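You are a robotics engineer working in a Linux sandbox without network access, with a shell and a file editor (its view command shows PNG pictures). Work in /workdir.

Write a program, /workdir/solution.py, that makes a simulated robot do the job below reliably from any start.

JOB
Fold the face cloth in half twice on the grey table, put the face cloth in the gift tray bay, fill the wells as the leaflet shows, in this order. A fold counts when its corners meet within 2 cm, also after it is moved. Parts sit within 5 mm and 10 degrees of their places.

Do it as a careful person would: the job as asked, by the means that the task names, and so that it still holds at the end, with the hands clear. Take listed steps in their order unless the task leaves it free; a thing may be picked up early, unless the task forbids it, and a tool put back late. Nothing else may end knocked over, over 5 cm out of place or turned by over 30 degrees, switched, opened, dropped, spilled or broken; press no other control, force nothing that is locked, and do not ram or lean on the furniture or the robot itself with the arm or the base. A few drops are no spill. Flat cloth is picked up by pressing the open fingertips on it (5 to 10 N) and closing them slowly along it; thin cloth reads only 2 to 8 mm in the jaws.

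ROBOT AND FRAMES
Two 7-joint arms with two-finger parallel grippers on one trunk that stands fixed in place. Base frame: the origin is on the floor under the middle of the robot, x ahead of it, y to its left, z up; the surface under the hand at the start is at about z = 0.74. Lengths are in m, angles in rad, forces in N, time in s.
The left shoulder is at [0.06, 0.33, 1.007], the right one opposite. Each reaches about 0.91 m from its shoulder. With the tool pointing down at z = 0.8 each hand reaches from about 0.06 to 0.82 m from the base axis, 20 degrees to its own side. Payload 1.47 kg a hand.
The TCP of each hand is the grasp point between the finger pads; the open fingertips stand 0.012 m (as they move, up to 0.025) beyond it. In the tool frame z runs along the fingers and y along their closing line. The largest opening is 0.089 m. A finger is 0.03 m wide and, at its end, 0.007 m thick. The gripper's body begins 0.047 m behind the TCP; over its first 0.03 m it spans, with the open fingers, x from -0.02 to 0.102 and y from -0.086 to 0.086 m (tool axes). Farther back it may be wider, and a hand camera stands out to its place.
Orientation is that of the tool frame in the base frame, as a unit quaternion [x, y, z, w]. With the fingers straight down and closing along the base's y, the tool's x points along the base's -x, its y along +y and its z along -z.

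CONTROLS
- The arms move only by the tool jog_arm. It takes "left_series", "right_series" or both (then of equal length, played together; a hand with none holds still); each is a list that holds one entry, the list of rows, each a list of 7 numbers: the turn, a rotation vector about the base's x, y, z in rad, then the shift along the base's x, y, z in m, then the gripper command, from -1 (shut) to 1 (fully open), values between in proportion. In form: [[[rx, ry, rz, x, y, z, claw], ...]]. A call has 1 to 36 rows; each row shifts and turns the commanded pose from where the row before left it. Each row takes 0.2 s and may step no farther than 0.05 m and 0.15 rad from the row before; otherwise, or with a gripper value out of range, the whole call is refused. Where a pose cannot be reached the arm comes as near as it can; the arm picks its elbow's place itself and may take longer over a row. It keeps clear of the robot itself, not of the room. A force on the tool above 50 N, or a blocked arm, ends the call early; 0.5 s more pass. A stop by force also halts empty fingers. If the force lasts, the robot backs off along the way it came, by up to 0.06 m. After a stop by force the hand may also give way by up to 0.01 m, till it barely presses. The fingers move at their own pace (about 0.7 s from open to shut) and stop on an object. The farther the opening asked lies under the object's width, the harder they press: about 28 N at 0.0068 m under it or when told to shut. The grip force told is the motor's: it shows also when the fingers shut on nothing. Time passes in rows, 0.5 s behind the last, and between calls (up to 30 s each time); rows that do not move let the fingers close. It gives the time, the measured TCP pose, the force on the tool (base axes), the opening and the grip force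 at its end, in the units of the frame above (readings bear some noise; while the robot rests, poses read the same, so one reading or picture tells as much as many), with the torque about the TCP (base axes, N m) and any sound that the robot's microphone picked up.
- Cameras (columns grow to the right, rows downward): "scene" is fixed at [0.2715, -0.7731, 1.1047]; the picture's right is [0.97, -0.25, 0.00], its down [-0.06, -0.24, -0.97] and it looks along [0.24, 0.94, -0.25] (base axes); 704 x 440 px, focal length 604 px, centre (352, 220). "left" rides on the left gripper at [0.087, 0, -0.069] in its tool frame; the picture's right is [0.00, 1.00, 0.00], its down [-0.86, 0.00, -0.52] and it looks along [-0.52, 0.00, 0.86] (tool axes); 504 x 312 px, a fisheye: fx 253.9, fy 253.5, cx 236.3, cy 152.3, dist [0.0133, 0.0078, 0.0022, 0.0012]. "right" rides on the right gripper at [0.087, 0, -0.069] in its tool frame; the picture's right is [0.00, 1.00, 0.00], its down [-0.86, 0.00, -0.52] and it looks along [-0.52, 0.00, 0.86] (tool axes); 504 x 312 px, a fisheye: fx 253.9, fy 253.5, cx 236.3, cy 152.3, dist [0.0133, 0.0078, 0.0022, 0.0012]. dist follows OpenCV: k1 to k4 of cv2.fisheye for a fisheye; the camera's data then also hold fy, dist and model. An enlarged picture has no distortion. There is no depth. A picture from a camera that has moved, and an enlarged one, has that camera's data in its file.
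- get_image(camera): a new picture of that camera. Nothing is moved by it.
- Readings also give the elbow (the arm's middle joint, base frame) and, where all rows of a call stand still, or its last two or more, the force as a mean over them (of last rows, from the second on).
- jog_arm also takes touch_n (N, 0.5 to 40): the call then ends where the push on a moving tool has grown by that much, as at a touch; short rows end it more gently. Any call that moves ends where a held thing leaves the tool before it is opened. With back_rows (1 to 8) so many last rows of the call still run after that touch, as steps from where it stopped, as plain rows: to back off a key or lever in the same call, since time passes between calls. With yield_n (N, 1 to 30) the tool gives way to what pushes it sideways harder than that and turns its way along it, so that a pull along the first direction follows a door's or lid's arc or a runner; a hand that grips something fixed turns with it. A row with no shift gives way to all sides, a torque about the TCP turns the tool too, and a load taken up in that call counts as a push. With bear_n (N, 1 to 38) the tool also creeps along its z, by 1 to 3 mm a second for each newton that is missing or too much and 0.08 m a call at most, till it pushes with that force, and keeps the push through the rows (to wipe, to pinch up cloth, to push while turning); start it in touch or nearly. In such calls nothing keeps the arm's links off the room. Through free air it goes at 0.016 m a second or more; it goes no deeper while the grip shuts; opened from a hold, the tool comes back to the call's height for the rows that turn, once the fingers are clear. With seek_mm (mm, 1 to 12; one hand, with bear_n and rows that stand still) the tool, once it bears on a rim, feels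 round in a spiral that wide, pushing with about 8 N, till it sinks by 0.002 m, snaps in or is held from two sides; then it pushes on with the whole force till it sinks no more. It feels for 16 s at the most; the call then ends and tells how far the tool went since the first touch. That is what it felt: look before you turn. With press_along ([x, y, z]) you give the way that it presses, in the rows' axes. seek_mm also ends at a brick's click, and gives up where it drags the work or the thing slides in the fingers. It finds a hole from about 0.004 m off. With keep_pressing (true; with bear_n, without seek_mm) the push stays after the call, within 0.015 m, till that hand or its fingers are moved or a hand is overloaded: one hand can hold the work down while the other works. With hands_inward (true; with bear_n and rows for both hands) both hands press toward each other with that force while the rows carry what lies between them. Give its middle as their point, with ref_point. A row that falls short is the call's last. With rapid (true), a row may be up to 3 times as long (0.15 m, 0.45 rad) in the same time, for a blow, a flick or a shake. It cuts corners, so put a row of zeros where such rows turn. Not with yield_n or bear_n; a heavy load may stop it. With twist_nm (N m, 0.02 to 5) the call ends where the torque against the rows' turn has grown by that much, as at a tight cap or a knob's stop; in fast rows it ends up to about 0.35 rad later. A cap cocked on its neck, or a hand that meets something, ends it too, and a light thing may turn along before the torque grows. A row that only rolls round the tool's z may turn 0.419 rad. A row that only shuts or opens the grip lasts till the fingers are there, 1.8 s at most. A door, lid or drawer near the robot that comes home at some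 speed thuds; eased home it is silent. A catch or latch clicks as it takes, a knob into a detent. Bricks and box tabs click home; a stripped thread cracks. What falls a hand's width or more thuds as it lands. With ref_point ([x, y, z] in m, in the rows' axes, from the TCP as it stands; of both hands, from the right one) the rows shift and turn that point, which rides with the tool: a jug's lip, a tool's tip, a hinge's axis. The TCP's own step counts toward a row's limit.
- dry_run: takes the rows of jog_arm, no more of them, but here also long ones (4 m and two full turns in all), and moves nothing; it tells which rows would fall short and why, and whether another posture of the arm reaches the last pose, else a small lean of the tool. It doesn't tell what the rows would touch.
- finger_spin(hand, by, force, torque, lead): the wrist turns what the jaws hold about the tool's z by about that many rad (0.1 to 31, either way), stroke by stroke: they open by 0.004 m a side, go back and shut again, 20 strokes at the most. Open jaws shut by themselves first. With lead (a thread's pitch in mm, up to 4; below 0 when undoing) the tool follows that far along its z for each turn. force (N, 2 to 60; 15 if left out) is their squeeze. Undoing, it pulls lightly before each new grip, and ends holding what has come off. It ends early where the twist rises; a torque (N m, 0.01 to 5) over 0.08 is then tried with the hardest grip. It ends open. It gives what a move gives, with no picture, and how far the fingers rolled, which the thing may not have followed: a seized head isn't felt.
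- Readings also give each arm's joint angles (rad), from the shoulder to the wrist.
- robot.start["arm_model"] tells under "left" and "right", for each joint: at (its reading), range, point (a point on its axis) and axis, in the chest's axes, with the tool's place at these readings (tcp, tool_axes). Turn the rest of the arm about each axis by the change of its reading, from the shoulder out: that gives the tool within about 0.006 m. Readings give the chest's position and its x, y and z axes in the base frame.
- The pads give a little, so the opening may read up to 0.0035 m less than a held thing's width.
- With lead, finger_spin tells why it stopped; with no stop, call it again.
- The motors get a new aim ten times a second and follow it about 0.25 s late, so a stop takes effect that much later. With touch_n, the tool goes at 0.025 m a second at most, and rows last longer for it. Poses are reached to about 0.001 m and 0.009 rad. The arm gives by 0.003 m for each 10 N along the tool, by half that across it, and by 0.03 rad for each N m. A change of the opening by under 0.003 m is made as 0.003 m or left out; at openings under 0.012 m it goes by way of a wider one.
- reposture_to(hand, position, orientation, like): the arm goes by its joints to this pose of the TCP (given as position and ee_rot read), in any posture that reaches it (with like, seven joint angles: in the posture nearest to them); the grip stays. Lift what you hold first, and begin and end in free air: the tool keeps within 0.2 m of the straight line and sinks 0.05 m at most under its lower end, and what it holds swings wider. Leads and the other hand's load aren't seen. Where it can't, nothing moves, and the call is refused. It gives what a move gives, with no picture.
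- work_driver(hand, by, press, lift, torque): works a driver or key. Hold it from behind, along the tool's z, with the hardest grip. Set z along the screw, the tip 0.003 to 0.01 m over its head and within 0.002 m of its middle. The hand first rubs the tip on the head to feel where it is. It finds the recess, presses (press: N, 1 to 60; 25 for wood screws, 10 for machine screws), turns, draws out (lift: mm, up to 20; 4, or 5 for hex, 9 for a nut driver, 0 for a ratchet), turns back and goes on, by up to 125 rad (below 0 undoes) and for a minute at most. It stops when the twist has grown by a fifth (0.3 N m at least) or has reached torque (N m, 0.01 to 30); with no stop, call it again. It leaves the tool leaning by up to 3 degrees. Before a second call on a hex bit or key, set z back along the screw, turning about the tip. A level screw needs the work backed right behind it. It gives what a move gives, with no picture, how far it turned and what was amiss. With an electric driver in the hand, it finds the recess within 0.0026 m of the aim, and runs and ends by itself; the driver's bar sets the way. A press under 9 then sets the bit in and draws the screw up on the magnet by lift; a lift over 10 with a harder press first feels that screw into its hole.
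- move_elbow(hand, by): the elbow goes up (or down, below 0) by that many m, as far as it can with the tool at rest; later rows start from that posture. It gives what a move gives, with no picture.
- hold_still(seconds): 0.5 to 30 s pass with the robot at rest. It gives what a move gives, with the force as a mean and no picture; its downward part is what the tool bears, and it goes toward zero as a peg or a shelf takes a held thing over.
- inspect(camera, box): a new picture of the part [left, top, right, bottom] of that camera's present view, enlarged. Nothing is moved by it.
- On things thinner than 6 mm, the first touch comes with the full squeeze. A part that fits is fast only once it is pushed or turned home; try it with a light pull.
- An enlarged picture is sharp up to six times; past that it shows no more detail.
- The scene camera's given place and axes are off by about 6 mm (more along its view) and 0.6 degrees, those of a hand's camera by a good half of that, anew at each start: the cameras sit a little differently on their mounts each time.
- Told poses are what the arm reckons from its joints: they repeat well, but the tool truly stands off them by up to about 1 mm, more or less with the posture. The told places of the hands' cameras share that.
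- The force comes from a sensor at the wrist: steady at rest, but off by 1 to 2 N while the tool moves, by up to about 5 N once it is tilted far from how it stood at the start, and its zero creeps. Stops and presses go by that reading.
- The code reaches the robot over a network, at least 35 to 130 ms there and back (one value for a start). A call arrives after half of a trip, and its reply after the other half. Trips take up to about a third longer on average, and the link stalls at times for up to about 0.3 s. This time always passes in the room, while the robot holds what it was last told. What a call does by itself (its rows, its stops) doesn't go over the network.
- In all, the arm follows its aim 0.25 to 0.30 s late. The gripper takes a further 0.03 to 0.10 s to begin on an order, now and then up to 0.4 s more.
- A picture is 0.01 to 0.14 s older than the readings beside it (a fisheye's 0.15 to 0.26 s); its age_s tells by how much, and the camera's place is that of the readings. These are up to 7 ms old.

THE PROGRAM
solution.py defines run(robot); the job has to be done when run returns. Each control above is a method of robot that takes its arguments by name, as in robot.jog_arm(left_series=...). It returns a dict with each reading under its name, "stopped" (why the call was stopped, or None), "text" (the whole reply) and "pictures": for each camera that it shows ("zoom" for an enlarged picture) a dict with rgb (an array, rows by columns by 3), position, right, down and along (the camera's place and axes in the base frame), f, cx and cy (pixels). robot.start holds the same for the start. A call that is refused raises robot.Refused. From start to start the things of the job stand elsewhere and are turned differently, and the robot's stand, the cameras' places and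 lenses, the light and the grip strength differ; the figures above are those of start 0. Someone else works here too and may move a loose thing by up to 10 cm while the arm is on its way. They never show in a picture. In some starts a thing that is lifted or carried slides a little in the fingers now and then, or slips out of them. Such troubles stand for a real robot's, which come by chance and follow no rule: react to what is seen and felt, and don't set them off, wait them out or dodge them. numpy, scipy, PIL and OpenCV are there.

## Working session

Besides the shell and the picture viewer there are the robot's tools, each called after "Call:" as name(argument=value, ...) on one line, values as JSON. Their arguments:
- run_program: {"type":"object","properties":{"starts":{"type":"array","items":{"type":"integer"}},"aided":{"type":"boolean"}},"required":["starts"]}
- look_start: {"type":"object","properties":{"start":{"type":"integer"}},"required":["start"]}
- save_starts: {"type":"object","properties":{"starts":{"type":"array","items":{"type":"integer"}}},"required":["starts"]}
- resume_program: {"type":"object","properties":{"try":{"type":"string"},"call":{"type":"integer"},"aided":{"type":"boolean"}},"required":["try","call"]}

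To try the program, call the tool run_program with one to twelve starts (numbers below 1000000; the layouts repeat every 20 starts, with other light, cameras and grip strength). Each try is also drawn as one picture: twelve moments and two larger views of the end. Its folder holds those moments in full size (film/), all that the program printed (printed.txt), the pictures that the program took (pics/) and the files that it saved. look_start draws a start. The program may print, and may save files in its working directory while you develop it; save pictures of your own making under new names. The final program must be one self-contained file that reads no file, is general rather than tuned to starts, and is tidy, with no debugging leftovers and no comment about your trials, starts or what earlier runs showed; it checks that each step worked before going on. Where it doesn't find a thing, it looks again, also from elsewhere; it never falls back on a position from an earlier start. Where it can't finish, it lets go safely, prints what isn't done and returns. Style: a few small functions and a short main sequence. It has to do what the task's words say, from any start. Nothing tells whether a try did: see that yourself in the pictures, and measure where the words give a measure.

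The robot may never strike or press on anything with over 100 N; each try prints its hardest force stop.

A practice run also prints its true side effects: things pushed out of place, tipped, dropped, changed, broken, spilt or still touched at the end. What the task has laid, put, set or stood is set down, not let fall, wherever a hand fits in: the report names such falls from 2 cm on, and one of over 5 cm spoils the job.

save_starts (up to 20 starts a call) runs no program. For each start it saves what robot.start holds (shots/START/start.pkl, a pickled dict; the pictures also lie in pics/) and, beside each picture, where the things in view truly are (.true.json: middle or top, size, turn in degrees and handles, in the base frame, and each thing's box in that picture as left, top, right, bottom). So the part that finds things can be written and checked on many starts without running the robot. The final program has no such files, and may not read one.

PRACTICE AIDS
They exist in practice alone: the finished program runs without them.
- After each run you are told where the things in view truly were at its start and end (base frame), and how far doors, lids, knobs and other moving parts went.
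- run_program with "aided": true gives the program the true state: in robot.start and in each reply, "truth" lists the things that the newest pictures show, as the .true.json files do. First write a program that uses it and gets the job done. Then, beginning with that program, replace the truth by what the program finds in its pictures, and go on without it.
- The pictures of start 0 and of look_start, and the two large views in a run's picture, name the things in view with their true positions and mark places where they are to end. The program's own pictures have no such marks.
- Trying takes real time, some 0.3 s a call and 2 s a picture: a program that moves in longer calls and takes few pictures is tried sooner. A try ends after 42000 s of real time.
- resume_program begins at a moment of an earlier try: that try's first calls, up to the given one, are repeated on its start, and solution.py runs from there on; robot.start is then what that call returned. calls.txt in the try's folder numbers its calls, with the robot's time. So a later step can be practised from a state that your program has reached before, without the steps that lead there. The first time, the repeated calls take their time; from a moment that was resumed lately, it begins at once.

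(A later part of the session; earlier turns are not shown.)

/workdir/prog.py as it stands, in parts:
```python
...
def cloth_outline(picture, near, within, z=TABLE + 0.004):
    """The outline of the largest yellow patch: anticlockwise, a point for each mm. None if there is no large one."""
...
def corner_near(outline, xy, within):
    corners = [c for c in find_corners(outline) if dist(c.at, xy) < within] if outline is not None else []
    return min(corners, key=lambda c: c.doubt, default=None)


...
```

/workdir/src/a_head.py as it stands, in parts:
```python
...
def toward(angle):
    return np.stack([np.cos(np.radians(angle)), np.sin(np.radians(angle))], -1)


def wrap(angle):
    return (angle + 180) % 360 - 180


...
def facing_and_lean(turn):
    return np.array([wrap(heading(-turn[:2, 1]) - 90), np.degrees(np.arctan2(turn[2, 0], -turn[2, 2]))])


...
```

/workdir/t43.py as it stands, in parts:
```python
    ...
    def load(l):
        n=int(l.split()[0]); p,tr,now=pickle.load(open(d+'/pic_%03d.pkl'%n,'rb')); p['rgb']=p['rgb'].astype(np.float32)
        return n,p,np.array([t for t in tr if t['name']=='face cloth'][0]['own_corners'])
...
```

```bash
cd /workdir; cat > t44.py <<'E'
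import glob,re,sys,pickle,numpy as np, prog as P
from scipy.spatial.transform import Rotation as R
np.set_printoptions(suppress=True,linewidth=200)
for d in sorted(sum([glob.glob('runs/%s_start*'%r) for r in sys.argv[1:]],[])):
    L=[l for l in open(d+'/log.txt') if ' cloth folds' in l]
    i=[k for k,l in enumerate(L) if 'folds 1 rag 0' in l]
    if not i: continue
    n=int(L[i[-1]].split()[0]); files=[f for f in sorted(glob.glob(d+'/pic_*.pkl')) if int(f[-7:-4])<=n][-5:]
    data=[pickle.load(open(f,'rb')) for f in files]
    cs=[np.array([t for t in tr if t['name']=='face cloth'][0]['own_corners']) for _,tr,_ in data]
    pose=lambda now,h:(np.array(now[h+'_position']),R.from_quat(now[h+'_ee_rot']).as_matrix())
    f=lambda v:'('+','.join('%3.0f'%x for x in v)+')'
    s=d[5:].replace('_start',' ').ljust(8); now=data[2][2]; tips={}
    for h,k in(('right',0),('left',1)):
        t0,T0=pose(data[k][2],h); t,T=pose(now,h); tip=t+T[:,2]*.0245; tips[h]=tip
        j=np.linalg.norm(cs[2]-tip,axis=1).argmin(); lo=[m for m in range(4) if (m-j)%2 and cs[2][m,2]<.76]; 
        lo=min(lo,key=lambda m:cs[2][m,2]) if lo else 0
        s+=' %s pinch fl%s w%.1f held%s lowmv%s res%s |'%(h[0],f(P.facing_and_lean(T0)),now[h+'_width']*1000,f((cs[2][j]-tip)@T*1000),f((cs[4][lo]-cs[2][lo])[:2]*1000),f((cs[4][j]-cs[4][lo])[:2]*1000))
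    print(s,'span %.0f'%((tips['left']-tips['right'])[1]*1000))
E
python t44.py 029 030
```

```text
029 114  r pinch fl( 35, 30) w4.0 held(-20,  1, -3) lowmv(  1,  0) res( -3,  4) | l pinch fl(-56, -0) w5.9 held( -1, -1, -4) lowmv(  0, -1) res( -6,  2) | span 221
029 120  r pinch fl( 29, 30) w4.0 held(-21, -0, -5) lowmv( -2, -1) res(  8, 14) | l pinch fl(-61, -0) w6.4 held( -3, -2, -1) lowmv(  4,  1) res( -4,  6) | span 221
029 122  r pinch fl( 29, 30) w4.0 held(-21,  1, -5) lowmv( -1, -2) res(  8, 14) | l pinch fl(-61,  0) w5.2 held( -3, -2, -7) lowmv(  0,  0) res( -3,  7) | span 222
029 124  r pinch fl( 30, 30) w4.2 held(-24,  1, -6) lowmv(  1, -3) res(  5,  9) | l pinch fl(-60, -0) w4.9 held( -2, -1,-12) lowmv(  4,  0) res( -3,  4) | span 218
029 131  r pinch fl( 29, 30) w3.8 held(-22,  1, -5) lowmv( -4, -2) res(  8, 15) | l pinch fl(-60, -0) w4.5 held( -3,-11,  6) lowmv(  5,  1) res( -8,  6) | span 220
029 133  r pinch fl( 30, 30) w4.0 held(-24,  1, -8) lowmv( -7, -2) res(  7,  9) | l pinch fl(-59, -0) w6.4 held( -1, -2,  0) lowmv(  2, -1) res( -4,  4) | span 213
029 134  r pinch fl( 31, 30) w4.0 held(-19,  2, -3) lowmv( -1, -1) res( -3,  7) | l pinch fl(-59,  0) w4.0 held( -1, -1,  1) lowmv(  2,  0) res(-11,  3) | span 227
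029 135  r pinch fl( 28, 30) w4.0 held(-26,  1, -7) lowmv( -6, -2) res(  6,  7) | l pinch fl(-62,  0) w5.3 held( -1, -1, -8) lowmv(  2,  0) res( -2,  2) | span 216
029 137  r pinch fl( 32, 30) w4.1 held(-21, -0, -5) lowmv( -2, -3) res(  8, 14) | l pinch fl(-58, -0) w5.2 held( -1, -1, -7) lowmv(  3,  0) res( -6,  5) | span 225
029 138  r pinch fl( 32, 30) w4.0 held(-21,  1, -5) lowmv(  3,  0) res( 12, 12) | l pinch fl(-59,  0) w4.5 held( -3, -9,  8) lowmv(  4, -1) res( -3,  4) | span 222
029 154  r pinch fl( 52, 30) w3.9 held(-12,  0,  2) lowmv( -4,  0) res(-14, 12) | l pinch fl(-38,  0) w3.6 held(  1, -0,  1) lowmv( -3,  0) res( -4,  4) | span 217
029 168  r pinch fl( 32, 30) w3.7 held(-22,  1, -5) lowmv( -2,  2) res(  4, 10) | l pinch fl(-58, -0) w4.3 held( -1,-10,  7) lowmv(  7,  1) res( -8,  4) | span 218
030 120  r pinch fl( 32, 30) w4.0 held(-21,  0, -4) lowmv( -1, -2) res(  8, 14) | l pinch fl(-58,  0) w5.2 held( -2, -1, -9) lowmv(  2,  0) res( -3,  5) | span 225
030 122  r pinch fl( 29, 30) w4.0 held(-20,  1, -5) lowmv( -4, -2) res(  9, 15) | l pinch fl(-61,  0) w4.3 held( -3, -9,  7) lowmv(  4,  0) res( -8,  7) | span 221
030 124  r pinch fl( 32, 30) w4.2 held(-22,  1, -4) lowmv( -1, -3) res(  7, 13) | l pinch fl(-57,  0) w4.9 held( -1, -0, -9) lowmv(  3,  0) res( -5,  5) | span 221
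030 131  r pinch fl( 28, 30) w3.8 held(-22,  1, -5) lowmv( -3, -4) res(  8, 14) | l pinch fl(-61,  0) w4.5 held( -3,-10,  7) lowmv(  5,  0) res( -8,  4) | span 222
030 135  r pinch fl( 31, 30) w4.0 held(-23,  0, -5) lowmv( -2, -2) res(  9, 14) | l pinch fl(-59, -0) w4.8 held( -2, -0, -8) lowmv(  2,  0) res( -4,  6) | span 221
030 137  r pinch fl( 29, 30) w4.1 held(-20,  0, -4) lowmv( -2, -2) res(  8, 14) | l pinch fl(-61, -0) w6.4 held( -4, -2, -3) lowmv(  3,  0) res( -6,  6) | span 221
030 138  r pinch fl( 28, 30) w4.0 held(-21,  1, -6) lowmv(  3, -3) res( 12, 13) | l pinch fl(-62, -0) w4.5 held( -3, -9,  7) lowmv(  3, -2) res( -1,  5) | span 222
030 161  r pinch fl( 29, 30) w4.1 held(-22,  0, -4) lowmv(  2, -6) res(  9, 13) | l pinch fl(-61,  0) w5.3 held( -0, -1, -5) lowmv( -1, -5) res( -5,  4) | span 221
030 163  r pinch fl( 30, 40) w3.6 held(-22,  2, -7) lowmv( -3,  2) res(  5,  9) | l pinch fl(-60,  0) w4.8 held( -0, -5,  4) lowmv(  4,  2) res( -5,  3) | span 222
030 166  r pinch fl( 30, 32) w4.0 held(-22,  1, -5) lowmv( -2, -2) res(  8, 13) | l pinch fl(-60,  0) w5.6 held( -3, -1, -7) lowmv(  3,  0) res(  1,  7) | span 222
030 167  r pinch fl( 29, 30) w4.1 held(-21,  1, -5) lowmv( -3, -1) res(  9, 14) | l pinch fl(-61,  0) w5.4 held( -2, -1, -7) lowmv(  4,  1) res( -6,  4) | span 222
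030 168  r pinch fl( 31, 30) w4.0 held(-20,  1, -6) lowmv( -2, -3) res(  8, 15) | l pinch fl(-59,  0) w4.3 held( -1,-11,  6) lowmv(  5,  0) res( -6,  5) | span 224
```

```bash
cd /workdir; cat > t45.py <<'E'
import glob,re,sys,pickle,numpy as np, prog as P
from scipy.spatial.transform import Rotation as R
np.set_printoptions(suppress=True,linewidth=200)
for d in sorted(sum([glob.glob('runs/%s_start*'%r) for r in sys.argv[1:]],[])):
    L=[l for l in open(d+'/log.txt') if ' cloth folds' in l]
    i=[k for k,l in enumerate(L) if 'folds 1 rag 0' in l]
    if not i: continue
    n=int(L[i[-1]].split()[0]); files=[f for f in sorted(glob.glob(d+'/pic_*.pkl')) if int(f[-7:-4])<=n][-5:]
    data=[pickle.load(open(f,'rb')) for f in files]
    cs=[np.array([t for t in tr if t['name']=='face cloth'][0]['own_corners']) for _,tr,_ in data]
    pose=lambda now,h:(np.array(now[h+'_position']),R.from_quat(now[h+'_ee_rot']).as_matrix())
    f=lambda v:'('+','.join('%3.0f'%x for x in v)+')'
    s=d[5:].replace('_start',' ').ljust(8); now=data[2][2]
    for h,k in(('right',0),('left',1)):
        p=data[k][0]; p['rgb']=p['rgb'].astype(np.float32); at=p['point'][:2]
        c=P.corner_near(P.cloth_outline(p,at,.1),at,.02)
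        t0,T0=pose(data[k][2],h); t,T=pose(now,h); tip=t+T[:,2]*.0245
        j=np.linalg.norm(cs[2]-tip,axis=1).argmin(); lo=[m for m in range(4) if (m-j)%2 and cs[2][m,2]<.76]; lo=min(lo,key=lambda m:cs[2][m,2])
        fa=P.facing_and_lean(T0)[0]
        s+=' %s f%3.0f '%(h[0],fa)+('none' if c is None else 'askew %3.0f err%s'%(P.wrap(c.inward-fa-(90 if h=='right' else -90)),f((c.at-cs[k][j,:2])@np.array([P.toward(fa),P.toward(fa+90)]).T*1000)))+' held%s res%s |'%(f((cs[2][j]-tip)@T*1000),f((cs[4][j]-cs[4][lo])[:2]*1000))
    print(s)
E
python t45.py 029 030; ls runs/028_start*/log.txt | head -20; grep -c "cloth folds" runs/028_*/log.txt runs/026_*/log.txt | head -30
```

```text
029 114  r f 35 askew -30 err( -2, -1) held(-20,  1, -3) res( -3,  4) | l f-56 askew   6 err( -2,  3) held( -1, -1, -4) res( -6,  2) |
029 120  r f 29 askew -40 err( -4, -2) held(-21, -0, -5) res(  8, 14) | l f-61 askew  16 err( -3,  1) held( -3, -2, -1) res( -4,  6) |
029 122  r f 29 askew -41 err( -5, -2) held(-21,  1, -5) res(  8, 14) | l f-61 askew  17 err( -3,  2) held( -3, -2, -7) res( -3,  7) |
029 124  r f 30 askew -47 err( -2,  3) held(-24,  1, -6) res(  5,  9) | l f-60 askew  18 err( -3,  3) held( -2, -1,-12) res( -3,  4) |
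029 131  r f 29 askew -41 err( -4, -2) held(-22,  1, -5) res(  8, 15) | l f-60 askew  16 err( -1,  0) held( -3,-11,  6) res( -8,  6) |
029 133  r f 30 askew -42 err( -1,  1) held(-24,  1, -8) res(  7,  9) | l f-59 askew  15 err( -3,  0) held( -1, -2,  0) res( -4,  4) |
029 134  r f 31 askew -30 err( -2,  0) held(-19,  2, -3) res( -3,  7) | l f-59 askew   5 err( -2,  1) held( -1, -1,  1) res(-11,  3) |
029 135  r f 28 askew -44 err(  0,  1) held(-26,  1, -7) res(  6,  7) | l f-62 askew  17 err( -3,  3) held( -1, -1, -8) res( -2,  2) |
029 137  r f 32 askew -41 err( -3, -3) held(-21, -0, -5) res(  8, 14) | l f-58 askew  17 err( -2,  2) held( -1, -1, -7) res( -6,  5) |
029 138  r f 32 askew -40 err( -3, -3) held(-21,  1, -5) res( 12, 12) | l f-59 askew  16 err( -2,  1) held( -3, -9,  8) res( -3,  4) |
029 154  r f 52 askew   1 err( -0, -1) held(-12,  0,  2) res(-14, 12) | l f-38 askew   1 err( -1,  0) held(  1, -0,  1) res( -4,  4) |
029 168  r f 32 askew -37 err( -4, -1) held(-22,  1, -5) res(  4, 10) | l f-58 askew  14 err( -3,  0) held( -1,-10,  7) res( -8,  4) |
030 120  r f 32 askew -43 err( -4, -3) held(-21,  0, -4) res(  8, 14) | l f-58 askew  18 err( -3,  2) held( -2, -1, -9) res( -3,  5) |
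030 122  r f 29 askew -40 err( -5, -2) held(-20,  1, -5) res(  9, 15) | l f-61 askew  15 err( -3,  2) held( -3, -9,  7) res( -8,  7) |
030 124  r f 32 askew -43 err( -5, -1) held(-22,  1, -4) res(  7, 13) | l f-57 askew  18 err( -3,  4) held( -1, -0, -9) res( -5,  5) |
030 131  r f 28 askew -39 err( -4, -2) held(-22,  1, -5) res(  8, 14) | l f-61 askew  15 err( -2,  1) held( -3,-10,  7) res( -8,  4) |
030 135  r f 31 askew -43 err( -4, -2) held(-23,  0, -5) res(  9, 14) | l f-59 askew  17 err( -2,  3) held( -2, -0, -8) res( -4,  6) |
030 137  r f 29 askew -41 err( -3, -3) held(-20,  0, -4) res(  8, 14) | l f-61 askew  16 err( -2,  2) held( -4, -2, -3) res( -6,  6) |
030 138  r f 28 askew -39 err( -4, -3) held(-21,  1, -6) res( 12, 13) | l f-62 askew  17 err( -2,  1) held( -3, -9,  7) res( -1,  5) |
030 161  r f 29 askew -42 err( -4, -1) held(-22,  0, -4) res(  9, 13) | l f-61 askew  17 err( -2,  1) held( -0, -1, -5) res( -5,  4) |
030 163  r f 30 askew -39 err( -3, -2) held(-22,  2, -7) res(  5,  9) | l f-60 askew  16 err( -3,  1) held( -0, -5,  4) res( -5,  3) |
030 166  r f 30 askew -43 err( -3, -2) held(-22,  1, -5) res(  8, 13) | l f-60 askew  18 err( -2,  1) held( -3, -1, -7) res(  1,  7) |
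030 167  r f 29 askew -43 err( -5, -2) held(-21,  1, -5) res(  9, 14) | l f-61 askew  18 err( -3,  2) held( -2, -1, -7) res( -6,  4) |
030 168  r f 31 askew -39 err( -4, -2) held(-20,  1, -6) res(  8, 15) | l f-59 askew  16 err( -4,  1) held( -1,-11,  6) res( -6,  5) |
runs/028_start14/log.txt
runs/028_start181/log.txt
runs/028_start183/log.txt
runs/028_start187/log.txt
runs/028_start190/log.txt
runs/028_start191/log.txt
runs/028_start196/log.txt
runs/028_start198/log.txt
runs/028_start34/log.txt
runs/028_start54/log.txt
runs/028_start74/log.txt
runs/028_start94/log.txt
runs/028_start14/log.txt:5
runs/028_start181/log.txt:6
runs/028_start183/log.txt:13
runs/028_start187/log.txt:6
runs/028_start190/log.txt:9
runs/028_start191/log.txt:7
runs/028_start196/log.txt:6
runs/028_start198/log.txt:5
runs/028_start34/log.txt:6
runs/028_start54/log.txt:7
runs/028_start74/log.txt:6
runs/028_start94/log.txt:4
runs/026_start161/log.txt:7
runs/026_start163/log.txt:7
runs/026_start165/log.txt:7
runs/026_start166/log.txt:7
runs/026_start167/log.txt:7
runs/026_start168/log.txt:7
runs/026_start169/log.txt:7
runs/026_start170/log.txt:7
runs/026_start172/log.txt:7
runs/026_start174/log.txt:51
runs/026_start176/log.txt:7
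runs/026_start194/log.txt:39
```

```bash
cd /workdir; ls; cat build.sh; wc -l src/*.py prog.py
```

```text
__pycache__
build.sh
calib013.pkl
dev.py
ed1.py
ed2.py
ed3.py
ed4.py
ed5.py
final_031.py
lg.sh
lib.py
m2.py
mont.py
old_carry.txt
pics
pp.py
prog.py
runs
see.py
shots
sight.pkl
snaps.py
solution.py
src
src_021
src_022
src_023
src_024
src_026
src_028
src_030
src_031
start0
sub.py
t1.py
t10.py
t11.py
t12.py
t13.py
t14.py
t15.py
t16.py
t17.py
t18.py
t19.py
t2.py
t20.py
t21.py
t22.py
t23.py
t24.py
t25.py
t26.py
t27.py
t28.py
t29.py
t3.py
t30.py
t31.py
t32.py
t33.py
t4.py
t40.py
t41.py
t42.py
t43.py
t44.py
t45.py
t5.py
t6.py
t7.py
t8.py
t8h.py
t9.py
tc.py
tops.py
tsee.py
v
views.py
viz.py
cd /workdir; cat src/*.py > prog.py; python3 -c "import prog"
   151 src/a_head.py
   113 src/b_arms.py
   125 src/c_see.py
   187 src/d_scene.py
   245 src/e_parts.py
   288 src/e_stray.py
   424 src/f_cloth.py
    55 src/z_main.py
  1588 prog.py
  3176 total
```

```bash
cd /workdir; cat src/f_cloth.py
```

```text
# ---------------------------------------------------------------- seeing the cloth

SIDE = 0.275
Corner = namedtuple("Corner", "at inward index doubt")
Cloth = namedtuple("Cloth", "outline middle along length width folds ragged")


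def cloth_outline(picture, near, within, z=TABLE + 0.004):
    """The outline of the largest yellow patch: anticlockwise, a point for each mm. None if there is no large one."""
    xy = grid(near, within)
    red, green, blue = np.moveaxis(np.nan_to_num(colours(picture, xy, z)), 2, 0)
    yellow = (red - blue > 0.28 * (red + 10)) & (green - blue > 0.62 * (red - blue)) & (green - blue < 1.5 * (red - blue))
    mask = cv2.morphologyEx(yellow.astype(np.uint8), cv2.MORPH_CLOSE, np.ones((3, 3)))
    contour = max(cv2.findContours(mask, cv2.RETR_EXTERNAL, cv2.CHAIN_APPROX_NONE)[0], key=cv2.contourArea, default=None)
    if contour is None or cv2.contourArea(contour) < 3000:
        return None
    line = gaussian_filter1d(xy[contour[:, 0, 1], contour[:, 0, 0]], 1.5, axis=0, mode="wrap")
    line = line[::int(np.sign(cross(line, np.roll(line, -1, 0)).sum()))]
    length = np.cumsum(dist(line, np.roll(line, 1, 0)))
    return np.transpose([np.interp(np.arange(0, length[-1], MM), length, c, period=length[-1]) for c in line.T])


def straight(points):
    """Middle, direction and roughness of a run of points."""
    middle = points.mean(0)
    _, spread, axes = np.linalg.svd(points - middle, full_matrices=False)
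    return middle, axes[0] * np.sign(axes[0] @ (points[-1] - points[0])), spread[1] / np.sqrt(len(points))


def find_corners(outline):
    """The corners of an outline. The cloth's own are sharp and square with straight sides: they leave little doubt."""
    def opening(u, v):
        return np.degrees(np.arctan2(cross(u, v), (u * v).sum(-1))) % 360

    angles = opening(np.roll(outline, -18, 0) - outline, np.roll(outline, 18, 0) - outline)
    corners = []
    for index in np.flatnonzero((angles < 135) & (-angles == maximum_filter1d(-angles, 31, mode="wrap"))):
        (p, u, rough_u), (q, v, rough_v) = (straight(outline[(index + way * np.arange(6, 45)) % len(outline)]) for way in (1, -1))
        if 25 < opening(u, v) < 150:
            tip = p + u * cross(q - p, v) / cross(u, v)
            blunt = dist(outline, tip).min()
            doubt = abs(opening(u, v) - 90) / 15 + blunt / 0.004 + max(rough_u, rough_v) / MM
            corners.append(Corner(tip if blunt < 0.006 else outline[index], heading(u + v), index, doubt))
    return corners


def corner_near(outline, xy, within):
    corners = [c for c in find_corners(outline) if dist(c.at, xy) < within] if outline is not None else []
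    return min(corners, key=lambda c: c.doubt, default=None)


def corner_pair(outline):
    """Two of the cloth's own corners with their whole edge lying open, the cloth to the left of it; or None."""
    corners = [c for c in find_corners(outline) if c.doubt < 2.6]
    pairs = []
    for a, b in permutations(corners, 2):
        length, angle = (b.index - a.index) % len(outline) * MM, heading(b.at - a.at)
        askew = max(abs(wrap(a.inward - angle - 45)), abs(wrap(b.inward - angle - 135)))
        if 0.7 * SIDE < length < 1.15 * SIDE and dist(a.at, b.at) > 0.6 * SIDE and askew < 55:
            pairs.append((a.doubt + b.doubt + abs(wrap(angle - 80)) / 45 + abs(length - SIDE) / 0.04, a, b))
    return min(pairs, key=lambda pair: pair[0])[1:] if pairs else None


def inner_edge(picture, outline):
    """How far inside its outline the cloth shows the dark edge of a layer."""
    xy = grid(outline.mean(0), 0.18)
    light = np.nan_to_num(colours(picture, xy, TABLE + 0.015))[..., :2].mean(2)
    dark = light < 0.94 * cv2.morphologyEx(light, cv2.MORPH_CLOSE, np.ones((9, 9))) - 1
    inside = cv2.fillPoly(np.zeros(dark.shape, np.uint8), [np.rint((outline - xy[0, 0]) / MM).astype(np.int32)[:, ::-1]], 1)
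    return np.sort(cv2.distanceTransform(inside, cv2.DIST_L2, 3) * dark, axis=None)[-25] * MM


def as_cloth(picture, outline, along):
    """The rectangle that the cloth fits, its length about `along` if it is square, and how often it is folded."""
    steps = np.roll(outline, -10, 0) - outline
    angle = np.degrees(np.angle(np.sum((steps[:, 0] + 1j * steps[:, 1]) ** 4))) / 4
    angle += 90 * np.round(wrap(along - angle) / 90)
    axes = toward(np.array([angle, angle + 90]))
    low, high = np.percentile(outline @ axes.T, [6, 94], axis=0)
    length, width = high - low
    if width > 1.5 * length:
        return as_cloth(picture, outline, (angle + 90) % 180)
    filled = cross(outline, np.roll(outline, -1, 0)).sum() / 2 / np.prod(np.ptp(outline @ axes.T, axis=0))
    fits = [filled > 0.85 and abs(length - SIDE / folds) < 0.022 and abs(width - SIDE / 2) < 0.018 for folds in (1, 2)]
    return Cloth(outline, (low + high) / 2 @ axes, angle, length, width, int(np.dot(fits, (1, 2))), inner_edge(picture, outline) > 0.028)


def look_at_cloth(scene, near, along):
    """The cloth as seen from straight above. It is looked for round `near`, then further afield."""
    scene.arms.asked["left"] = OPEN
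    for spot in (near, (0.5, 0.4), (0.55, 0.1), (0.65, 0.3), (0.5, -0.1)):
        for _ in range(3):
            picture = scene.arms.look("left", at_height(spot, TABLE), outward("left", spot) / 2, 0.42, 0.28, 25, 5)
            outline = cloth_outline(picture, spot, 0.27, TABLE + 0.01)
            if outline is None:
                break
            if abs(outline - spot).max() < 0.23:
                scene.note_cloth(outline)
                return as_cloth(picture, outline, along)
            spot = (outline.min(0) + outline.max(0)) / 2
    raise Trouble("the face cloth was not found")


# ---------------------------------------------------------------- folding the cloth

CORNER_INSET, CORNER_GAP, HELD_SIDE = 0.02, 0.04, 0.238
CORNER_LEAN = {"left": 0, "right": 30}
CORNER_BACK = {"left": (0.027, 0.010), "right": (0.047, 0.023)}
END_GRIP, END_GOAL, END_GAP = -0.1135, (0.0725, 0.0045), 0.044  # from the strip's middle
BRINK = 0.036  # how far from the table's edge the folded cloth's middle lies when its open side juts out


def pinch(arms, hand, xy, turn, gap, force=7, top=0.012):
    """Presses the open fingertips on the cloth and closes them along it. Tells whether cloth is in the jaws."""
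    arms.move({hand: [fingers_at(xy, top + 0.03, turn, gap), fingers_at(xy, top, turn, gap), Via()]})
    arms.move({hand: [fingers_at(xy, -0.01, turn, gap)]}, touch_n=5)
    arms.move({hand: [Via(), Via(opening=0.0), Via()]}, bear_n=force, press_along=[0, 0, -1])
    return has_cloth(arms, hand)


def has_cloth(arms, hand):
    return arms.width(hand) > 0.0012


def release(arms, hands, gap):
    arms.move({hand: [Via(opening=gap), Via(), Via(arms.pose(hand)[0] + 0.09 * UP)] for hand in hands})


def release_toward(arms, angle, sweep=0.0):
    """Opens the left pinch toward an angle, where the cloth ends. The rear finger stays: it would drag the cloth back."""
    stages = ((0, 0, 0.014), (0.007, 0, None), (0.014, 0, 0.029), (0.021, 0, 0.044), (0.021, 0, 0.056), (0.021, 0.005, None),
              (0.021 + sweep, 0.012, None), (0.021 + sweep, 0.08, None))
    tcp, _ = arms.pose("left")
    arms.move({"left": [Via(tcp + at_height(shift * toward(angle), rise), None, gap) for shift, rise, gap in stages]}, step=0.025)


def drag(scene, outline, about, shift, twist):
    """Slides the cloth by its leading part, so that the point `about` moves by `shift` and the rest trails flat."""
    arms, contour = scene.arms, outline.astype(np.float32)
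    spots = grid(outline.mean(0), 0.15)[::5, ::5].reshape(-1, 2)
    depth = np.array([cv2.pointPolygonTest(contour, tuple(spot), True) for spot in spots])
    start = spots[((spots - about) @ unit(shift) - 3 * np.maximum(0.035 - depth, 0)).argmax()]
    end = about + shift + dist(start, about) * toward(heading(start - about) + twist)
    end[0] = max(end[0], scene.edge + 0.04)
    facing = heading(end - start) % 180 - 90
    turn = reaching("left", start, 0, facing)
    arms.travel(left=fingers_at(start, 0.12, turn, 0.05))
    if pinch(arms, "left", start, turn, 0.05, top=0.04):
        arms.move({"left": [fingers_at(start + 0.1 * (end - start), 0.03, turn),
                            fingers_at(end, 0.025, reaching("left", end, 0, facing + twist))]}, step=0.035)
    release(arms, ["left"], 0.05)
    return outline.mean(0) + end - start


def shake_out(scene, outline, start):
    """Hangs the cloth from its likeliest corner and trails it over the table, which brings other corners to light."""
    arms, middle = scene.arms, outline.mean(0)
    tip = outline[dist(outline, middle).argmax()]
    corners = [c for c in find_corners(outline) if c.at[0] > scene.edge + 0.01 and off_tray(scene.tray, c.at) > 0.03]
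    corner = min(corners + [Corner(tip, heading(middle - tip), 0, 9)], key=lambda c: c.doubt)
    xy = corner.at + CORNER_INSET * toward(corner.inward)
    turn = reaching("left", xy, 0, corner.inward % 180 - 90)
    arms.travel(left=fingers_at(xy, 0.12, turn, CORNER_GAP))
    if pinch(arms, "left", xy, turn, CORNER_GAP, top=0.03):
        stations = (((-0.03, 0), 0.36), ((-0.02, 0.1), 0.27), ((0.01, 0.22), 0.13), ((0.04, 0.33), 0.015))
        way = [fingers_at(xy, 0.05, turn), fingers_at((xy + middle) / 2, 0.25, turn)]
        arms.move({"left": way + [fingers_at(start + shift, height, tool(-15)) for shift, height in stations]}, step=0.04)
    release(arms, ["left"], CORNER_GAP)
    return start + [0, 0.15]


def corner_turn(hand, xy, height, angle=90, lean=0):
    """How a hand stands at its end of an edge that runs at `angle`: it closes along its corner's diagonal."""
    return reaching(hand, xy, height, angle - (135 if hand == "left" else 45), max(lean, CORNER_LEAN[hand]))


def corner_hold(hand, xy, height, angle=90, lean=0, opening=None):
    return fingers_at(xy, height, corner_turn(hand, xy, height, angle, lean), opening)


def can_take(scene, right, left, askew=30):
    angle = heading(left.at - right.at)
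    return (abs(wrap(angle - 85)) < askew and off_tray(scene.tray, right.at) > 0.04 and
            all(corner.at[0] > scene.edge + 0.02 and
                facing_and_lean(corner_turn(hand, corner.at + CORNER_INSET * toward(corner.inward), 0, angle))[1] < 50
                for hand, corner in (("right", right), ("left", left))))


def spreading_pair(scene, outline, start):
    """Two places by which to spread the cloth out: the ends of a long straight stretch of its far side, corners if may be."""
    steps = np.roll(outline, -10, 0) - np.roll(outline, 10, 0)
    places = find_corners(outline) + [Corner(outline[i], heading(steps[i]) + 90, i, 4) for i in range(0, len(outline), 15)]

    def merit(pair):
        a, b = pair
        stretch = np.roll(outline, -a.index, 0)[:(b.index - a.index) % len(outline) + 1]
        bulge = abs(cross(stretch - a.at, unit(b.at - a.at))).max()
        return dist(a.at, b.at) - 4 * bulge - 0.015 * (min(a.doubt, 4) + min(b.doubt, 4)) + 0.3 * (a.at[0] + b.at[0])

    pairs = [(a, b) for a, b in permutations(places, 2) if dist(a.at, b.at) > 0.15 and start[1] - 0.045 < a.at[1] < b.at[1]]
    return next((pair for pair in sorted(pairs, key=merit, reverse=True) if can_take(scene, *pair, 55)), None)


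def take_corners(arms, right, left):
    """Pinches up a corner with each hand, after a close look at it. Tells whether both are held."""
    corners, angle = {"right": right, "left": left}, heading(left.at - right.at)
    arms.travel(**{hand: corner_hold(hand, c.at, 0.14, angle, opening=CORNER_GAP) for hand, c in corners.items()})
    arms.move({hand: [corner_hold(hand, c.at + CORNER_INSET * toward(c.inward), 0.055, angle, opening=CORNER_GAP), Via()]
               for hand, c in corners.items()})
    for hand, corner in corners.items():
        picture = arms.picture(hand, at_height(corner.at, TABLE), 0.08)
        corner = corner_near(cloth_outline(picture, corner.at, 0.1), corner.at, 0.02) or corner
        xy = corner.at + CORNER_INSET * toward(corner.inward)
        if not pinch(arms, hand, xy, corner_turn(hand, xy, 0, angle), CORNER_GAP):
            return False
    return True


def abreast(start, span, *stations, lean=0):
    """The ways of both hands, `span` apart, through stations given as (distance ahead of `start`, height)."""
    return {hand: [corner_hold(hand, start + [x, span * (hand == "left")], height, lean=lean) for x, height in stations]
            for hand in SHOULDER}


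def both_hold(arms):
    return all(has_cloth(arms, hand) for hand in SHOULDER)


def hang(arms, start, span):
    """Lifts the cloth with the hands `span` apart, then pulls it taut. Gives their distance."""
    rise = abreast(start, span, (0, 0.15), (0.03, 0.29))
    if arms.move({hand: [Via(arms.pose(hand)[0] + 0.03 * UP)] + way for hand, way in rise.items()}, step=0.04) or not both_hold(arms):
        return span
    before = arms.pose("left")[0]
    arms.move({"left": [Via(before + [0, 0.33 - span, 0])]}, touch_n=2)
    return span + arms.pose("left")[0][1] - before[1] - 0.005


def run_up(start):
    """How far ahead of `start` the hanging cloth is set down: trailing it from there unrolls its lower edge."""
    return np.clip(0.84 - dist(start, SHOULDER["right"][:2]), 0, 0.11)


def lay_flat(arms, start, span):
    """Trails the hanging cloth over the table toward the robot and lets go: its far side comes to lie open."""
    far = run_up(start)
    arms.move(abreast(start, span, (far + 0.03, 0.32), (far + 0.02, 0.24), (far - 0.06, 0.18), (-0.105, 0.14 - far), (-0.11, 0.02)), step=0.03)
    release(arms, SHOULDER, CORNER_GAP)


def first_fold(arms, start, span):
    """Lays the hanging cloth's lower half on the table and the held corners on its corners. Tells whether those showed."""
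    far = run_up(start)
    arms.move(abreast(start, span, (far + 0.03, 0.3), (far + 0.04, 0.25), (-0.04, 0.21), (-0.11, 0.15), (-0.185, 0.085)), step=0.03)
    arms.move(abreast(start, span, (-0.14, 0.095), (-0.11, 0.09), (-0.11, 0.09), lean=15), step=0.03)
    lower = {}
    for hand in SHOULDER:
        xy = start + [0.015, span + 0.014 if hand == "left" else -0.014]
        corner = corner_near(cloth_outline(arms.picture(hand, at_height(xy, TABLE), 0.1), xy, 0.1), xy, 0.05)
        if corner is None or corner.at[0] < start[0] - 0.018 or not both_hold(arms):
            return False
        lower[hand] = corner.at
    if abs(dist(*lower.values()) - SIDE) > 0.025:
        return False
    angle = heading(lower["left"] - lower["right"])
    ahead, inward = toward(angle - 90), {"right": toward(angle), "left": -toward(angle)}
    goal = {hand: lower[hand] - back * ahead + inset * inward[hand] for hand, (back, inset) in CORNER_BACK.items()}
    excess = max(dist(*goal.values()) - span - 0.006, 0)
    arms.move({hand: [corner_hold(hand, goal[hand] + excess / 2 * inward[hand] - back * ahead, height, angle)
                      for back, height in ((0.025, 0.06), (0.005, 0.03), (0, 0.012))] for hand in goal}, step=0.025)
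    release(arms, SHOULDER, 0.018)
    return True


def open_and_fold(scene, cloth, start, tries):
    """One step toward the first fold: drags the cloth within reach, shakes or spreads it out, or folds it. Gives its new place."""
    arms, corners = scene.arms, corner_pair(cloth.outline)
    ready = corners and can_take(scene, *corners)
    twist = corners and wrap(80 - heading(corners[1].at - corners[0].at))
    goal, right_end = start + [-0.01, -0.015], cloth.outline[cloth.outline[:, 1].argmin()]
    if corners and not ready and abs(twist) < 45 and tries % 3 < 2:
        return drag(scene, cloth.outline, corners[0].at, goal - corners[0].at, twist)
    pair = corners if ready else spreading_pair(scene, cloth.outline, start)
    if pair is None and right_end[1] > goal[1] + 0.04 and tries % 3 < 2:
        return drag(scene, cloth.outline, right_end, goal - right_end, 0)
    if pair is None or (not ready and tries % 6 == 5):
        return shake_out(scene, cloth.outline, start)
    if take_corners(arms, *pair):
        span = hang(arms, start, min(0.75 * SIDE, dist(pair[0].at, pair[1].at) - 0.01))
        if not (ready and abs(span - HELD_SIDE) < 0.018 and both_hold(arms) and first_fold(arms, start, span)):
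            lay_flat(arms, start, span)
    else:
        release(arms, SHOULDER, CORNER_GAP)
    arms.travel(right=REST["right"])
    return start + [-0.02, 0.12]


def second_fold(arms, strip):
    """Pinches both layers in the middle of the strip's right end, and turns that over onto the left end."""
    ahead, turn = toward(strip.along), reaching("left", strip.middle, 0.08, strip.along - 90)
    start = strip.middle + END_GRIP * ahead
    end = strip.middle + END_GOAL[0] * ahead + END_GOAL[1] * toward(strip.along - 90)
    arms.travel(left=fingers_at(start, 0.1, turn, END_GAP))
    for force in (7, 9, 10):
        if pinch(arms, "left", start, turn, END_GAP + (force - 7) * 2 * MM, force) and arms.width("left") > 0.0076:
            arc = [fingers_at(start + (end - start) * (2 * s + 1 - np.cos(np.pi * s)) / 4,
                              0.008 + 0.08 * np.sin(np.pi * s) + 0.02 * s, turn) for s in np.arange(1, 11) / 10]
            arms.move({"left": arc}, step=0.035)
            return release_toward(arms, strip.along, 0.035)
        release_toward(arms, strip.along + 180)


def smooth(arms, square):
    """Brushes over the folded cloth toward its open side, which turns over an end that lies folded back."""
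    ahead, turn = toward(square.along), reaching("left", square.middle, 0, square.along - 90)
    stations = ((-0.035, 0.1), (-0.035, 0.045), (-0.015, 0.029), (0.07, 0.027), (0.08, 0.09))
    way = [fingers_at(square.middle + shift * ahead, height, turn, 0.014) for shift, height in stations]
    arms.travel(left=way[0])
    arms.move({"left": way[1:]}, step=0.025)


def slide(arms, square, goal, facing, twist):
    """Slides the folded cloth under the open fingertips till its middle is at `goal`, and turns it by `twist`."""
    turn, there = reaching("left", square.middle, 0, facing), reaching("left", goal, 0, facing + twist)
    arms.travel(left=fingers_at(square.middle, 0.12, turn, OPEN))
    arms.move({"left": [fingers_at(square.middle, 0.04, turn, OPEN), Via()]})
    arms.move({"left": [fingers_at(square.middle, -0.005, turn, OPEN)]}, touch_n=3)
    height = arms.pose("left")[0][2] - fingers_at(square.middle, 0, turn, OPEN).tcp[2]
    arms.move({"left": [fingers_at(goal, height, there, OPEN), Via()]}, step=0.025, swing=0.12, bear_n=3, press_along=[0, 0, -1])
    arms.move({"left": [Via(arms.pose("left")[0] + 0.07 * UP)]})


def lower_finger_at(xy, height, turn, opening=0.0):
    """The Via that puts the tip of a rolled hand's lower finger over xy, at a height above the table."""
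    gap = max(opening, 0.01)
    return Via(at_height(xy, TABLE + height) + turn @ [0, gap / 2, -tip_length(gap)], turn, opening)


def take_open_side(scene, square):
    """Clamps all layers where the cloth's open side juts out over the table's edge. Tells whether they are held."""
    arms, turn = scene.arms, tool(90, 0, 60)
    xy = np.array([scene.edge - 0.006, (square.middle + toward(square.along) * square.length / 2)[1]])
    arms.travel(left=fingers_at(xy - [0.02, 0], 0.14, tool(90), 0.075))
    way = [lower_finger_at(xy - [back, 0], height, turn, 0.075) for back, height in ((0.05, 0.04), (0.05, -0.03), (0, -0.03), (0, -0.006))]
    if not arms.move({"left": way}, step=0.03) and arms.arrived("left", way[-1]):
        arms.move({"left": [lower_finger_at(xy, -0.003, turn, gap) for gap in (0.06, 0.045, 0.03, 0.015, 0, 0, 0)]})
        if arms.width("left") > 0.009:
            return True
    arms.move({"left": [way[-1], *way[1::-1], fingers_at(xy, 0.14, tool(90), 0.075)]}, step=0.03)
    return False


def lay_in_bay(scene):
    """Lifts the clamped cloth off the table and lays it in the bay, its fold first."""
    arms, here = scene.arms, scene.arms.pose("left")[0][:2]

    def over_bay(along, height, roll):
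        xy = on_tray(scene.tray, np.add(BAY_MIDDLE, (0, along)))
        return within_reach("left", lower_finger_at(xy, height, tool(scene.tray[2], 0, roll)), at_height(xy, TABLE + height))

    way = [lower_finger_at(here + [ahead, 0], height, tool(90, 0, roll))
           for ahead, height, roll in ((0.025, 0.04, 50), (0.055, 0.095, 35), (0.1, 0.15, 20))]
    way += [over_bay(*station) for station in ((0.22, 0.15, 20), (-0.055, 0.145, 25), (-0.055, 0.145, 25))]
    if not arms.move({"left": way}, step=0.03) and has_cloth(arms, "left"):
        stations = ((-0.055, 0.115, 28), (-0.03, 0.095, 37), (0.005, 0.065, 46), (0.031, 0.04, 50), (0.036, 0.028, 50))
        arms.move({"left": [over_bay(*station) for station in stations] + [Via()]}, step=0.025)
    tcp, turn = arms.pose("left")
    free = tcp + 0.013 * turn[:, 1]
    arms.move({"left": [Via(free, None, 0.036), Via(), Via(free - 0.05 * turn[:, 2]), Via(free - 0.06 * turn[:, 2] + 0.06 * UP)]}, step=0.02)


def make_room(scene, start):
    """Accounts for all parts, drawing the cloth aside if one may be under it, and clears them off the folding place."""
    cloth = look_at_cloth(scene, start + [0.06, 0.04], 90)
    if scene.missing():
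        scene.arms.travel(left=REST["left"])
        scene.note_parts(scene.overview() + scene.all_round(scene.tray[:2] + [-0.18, 0.28]))
    if scene.missing():
        scene.arms.travel(right=REST["right"])
        scene.lost = cloth.middle
        cloth = look_at_cloth(scene, drag(scene, cloth.outline, cloth.middle, np.array([-0.14, 0.1]), 20), 90)
    scene.arms.travel(left=REST["left"])
    if scene.missing():
        tidy_up(scene)
    for _ in range(4):
        if not clear_away(scene, lambda xy, shape: start[1] - (0.06 if shape is SOAP else 0.12) - xy[..., 1]):
            tidy_up(scene)
    scene.arms.travel(right=REST["right"]._replace(opening=OPEN))
    return cloth.middle


def cloth_into_bay(scene):
    """Looks at the cloth and takes the step that is due, till it lies folded twice in the middle of the bay."""
    arms = scene.arms
    start = np.array([scene.edge + 0.145, scene.tray[1] + 0.355])
    near, along, smoothed, tries = make_room(scene, start), 90, False, 0
    for _ in range(24):
        cloth = look_at_cloth(scene, near, along)
        near, along, bay = cloth.middle, cloth.along, on_tray(scene.tray, BAY_MIDDLE)
        brink = np.array([scene.edge + BRINK, min(0.58, start[1] + 0.39)])
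        if cloth.folds == 2 and cloth.ragged and not smoothed:
            smooth(arms, cloth)
        elif cloth.folds == 0 or cloth.ragged:
            near, along, tries = open_and_fold(scene, cloth, start, tries), 90, tries + 1
        elif cloth.folds == 1:
            second_fold(arms, cloth)
        elif dist(near, bay) < 0.014:
            arms.travel(left=REST["left"])
            return True
        elif dist(near, bay) < 0.06:
            slide(arms, cloth, bay, (along + 45) % 90 - 45, (scene.tray[2] - along + 45) % 90 - 45)
        elif abs(near[0] - brink[0]) > 0.005 or abs(near[1] - brink[1]) > 0.03 or abs(wrap(along - 180)) > 8:
            slide(arms, cloth, brink, along % 360 - 180, 180 - along % 360)
            near, along = brink, 180
        else:
            scene.note_tray()
            arms.travel(right=REST["right"])
            if take_open_side(scene, cloth):
                lay_in_bay(scene)
                near, along = on_tray(scene.tray, BAY_MIDDLE), scene.tray[2] + 90
        smoothed = cloth.ragged
    raise Trouble("the face cloth would not fold")
```

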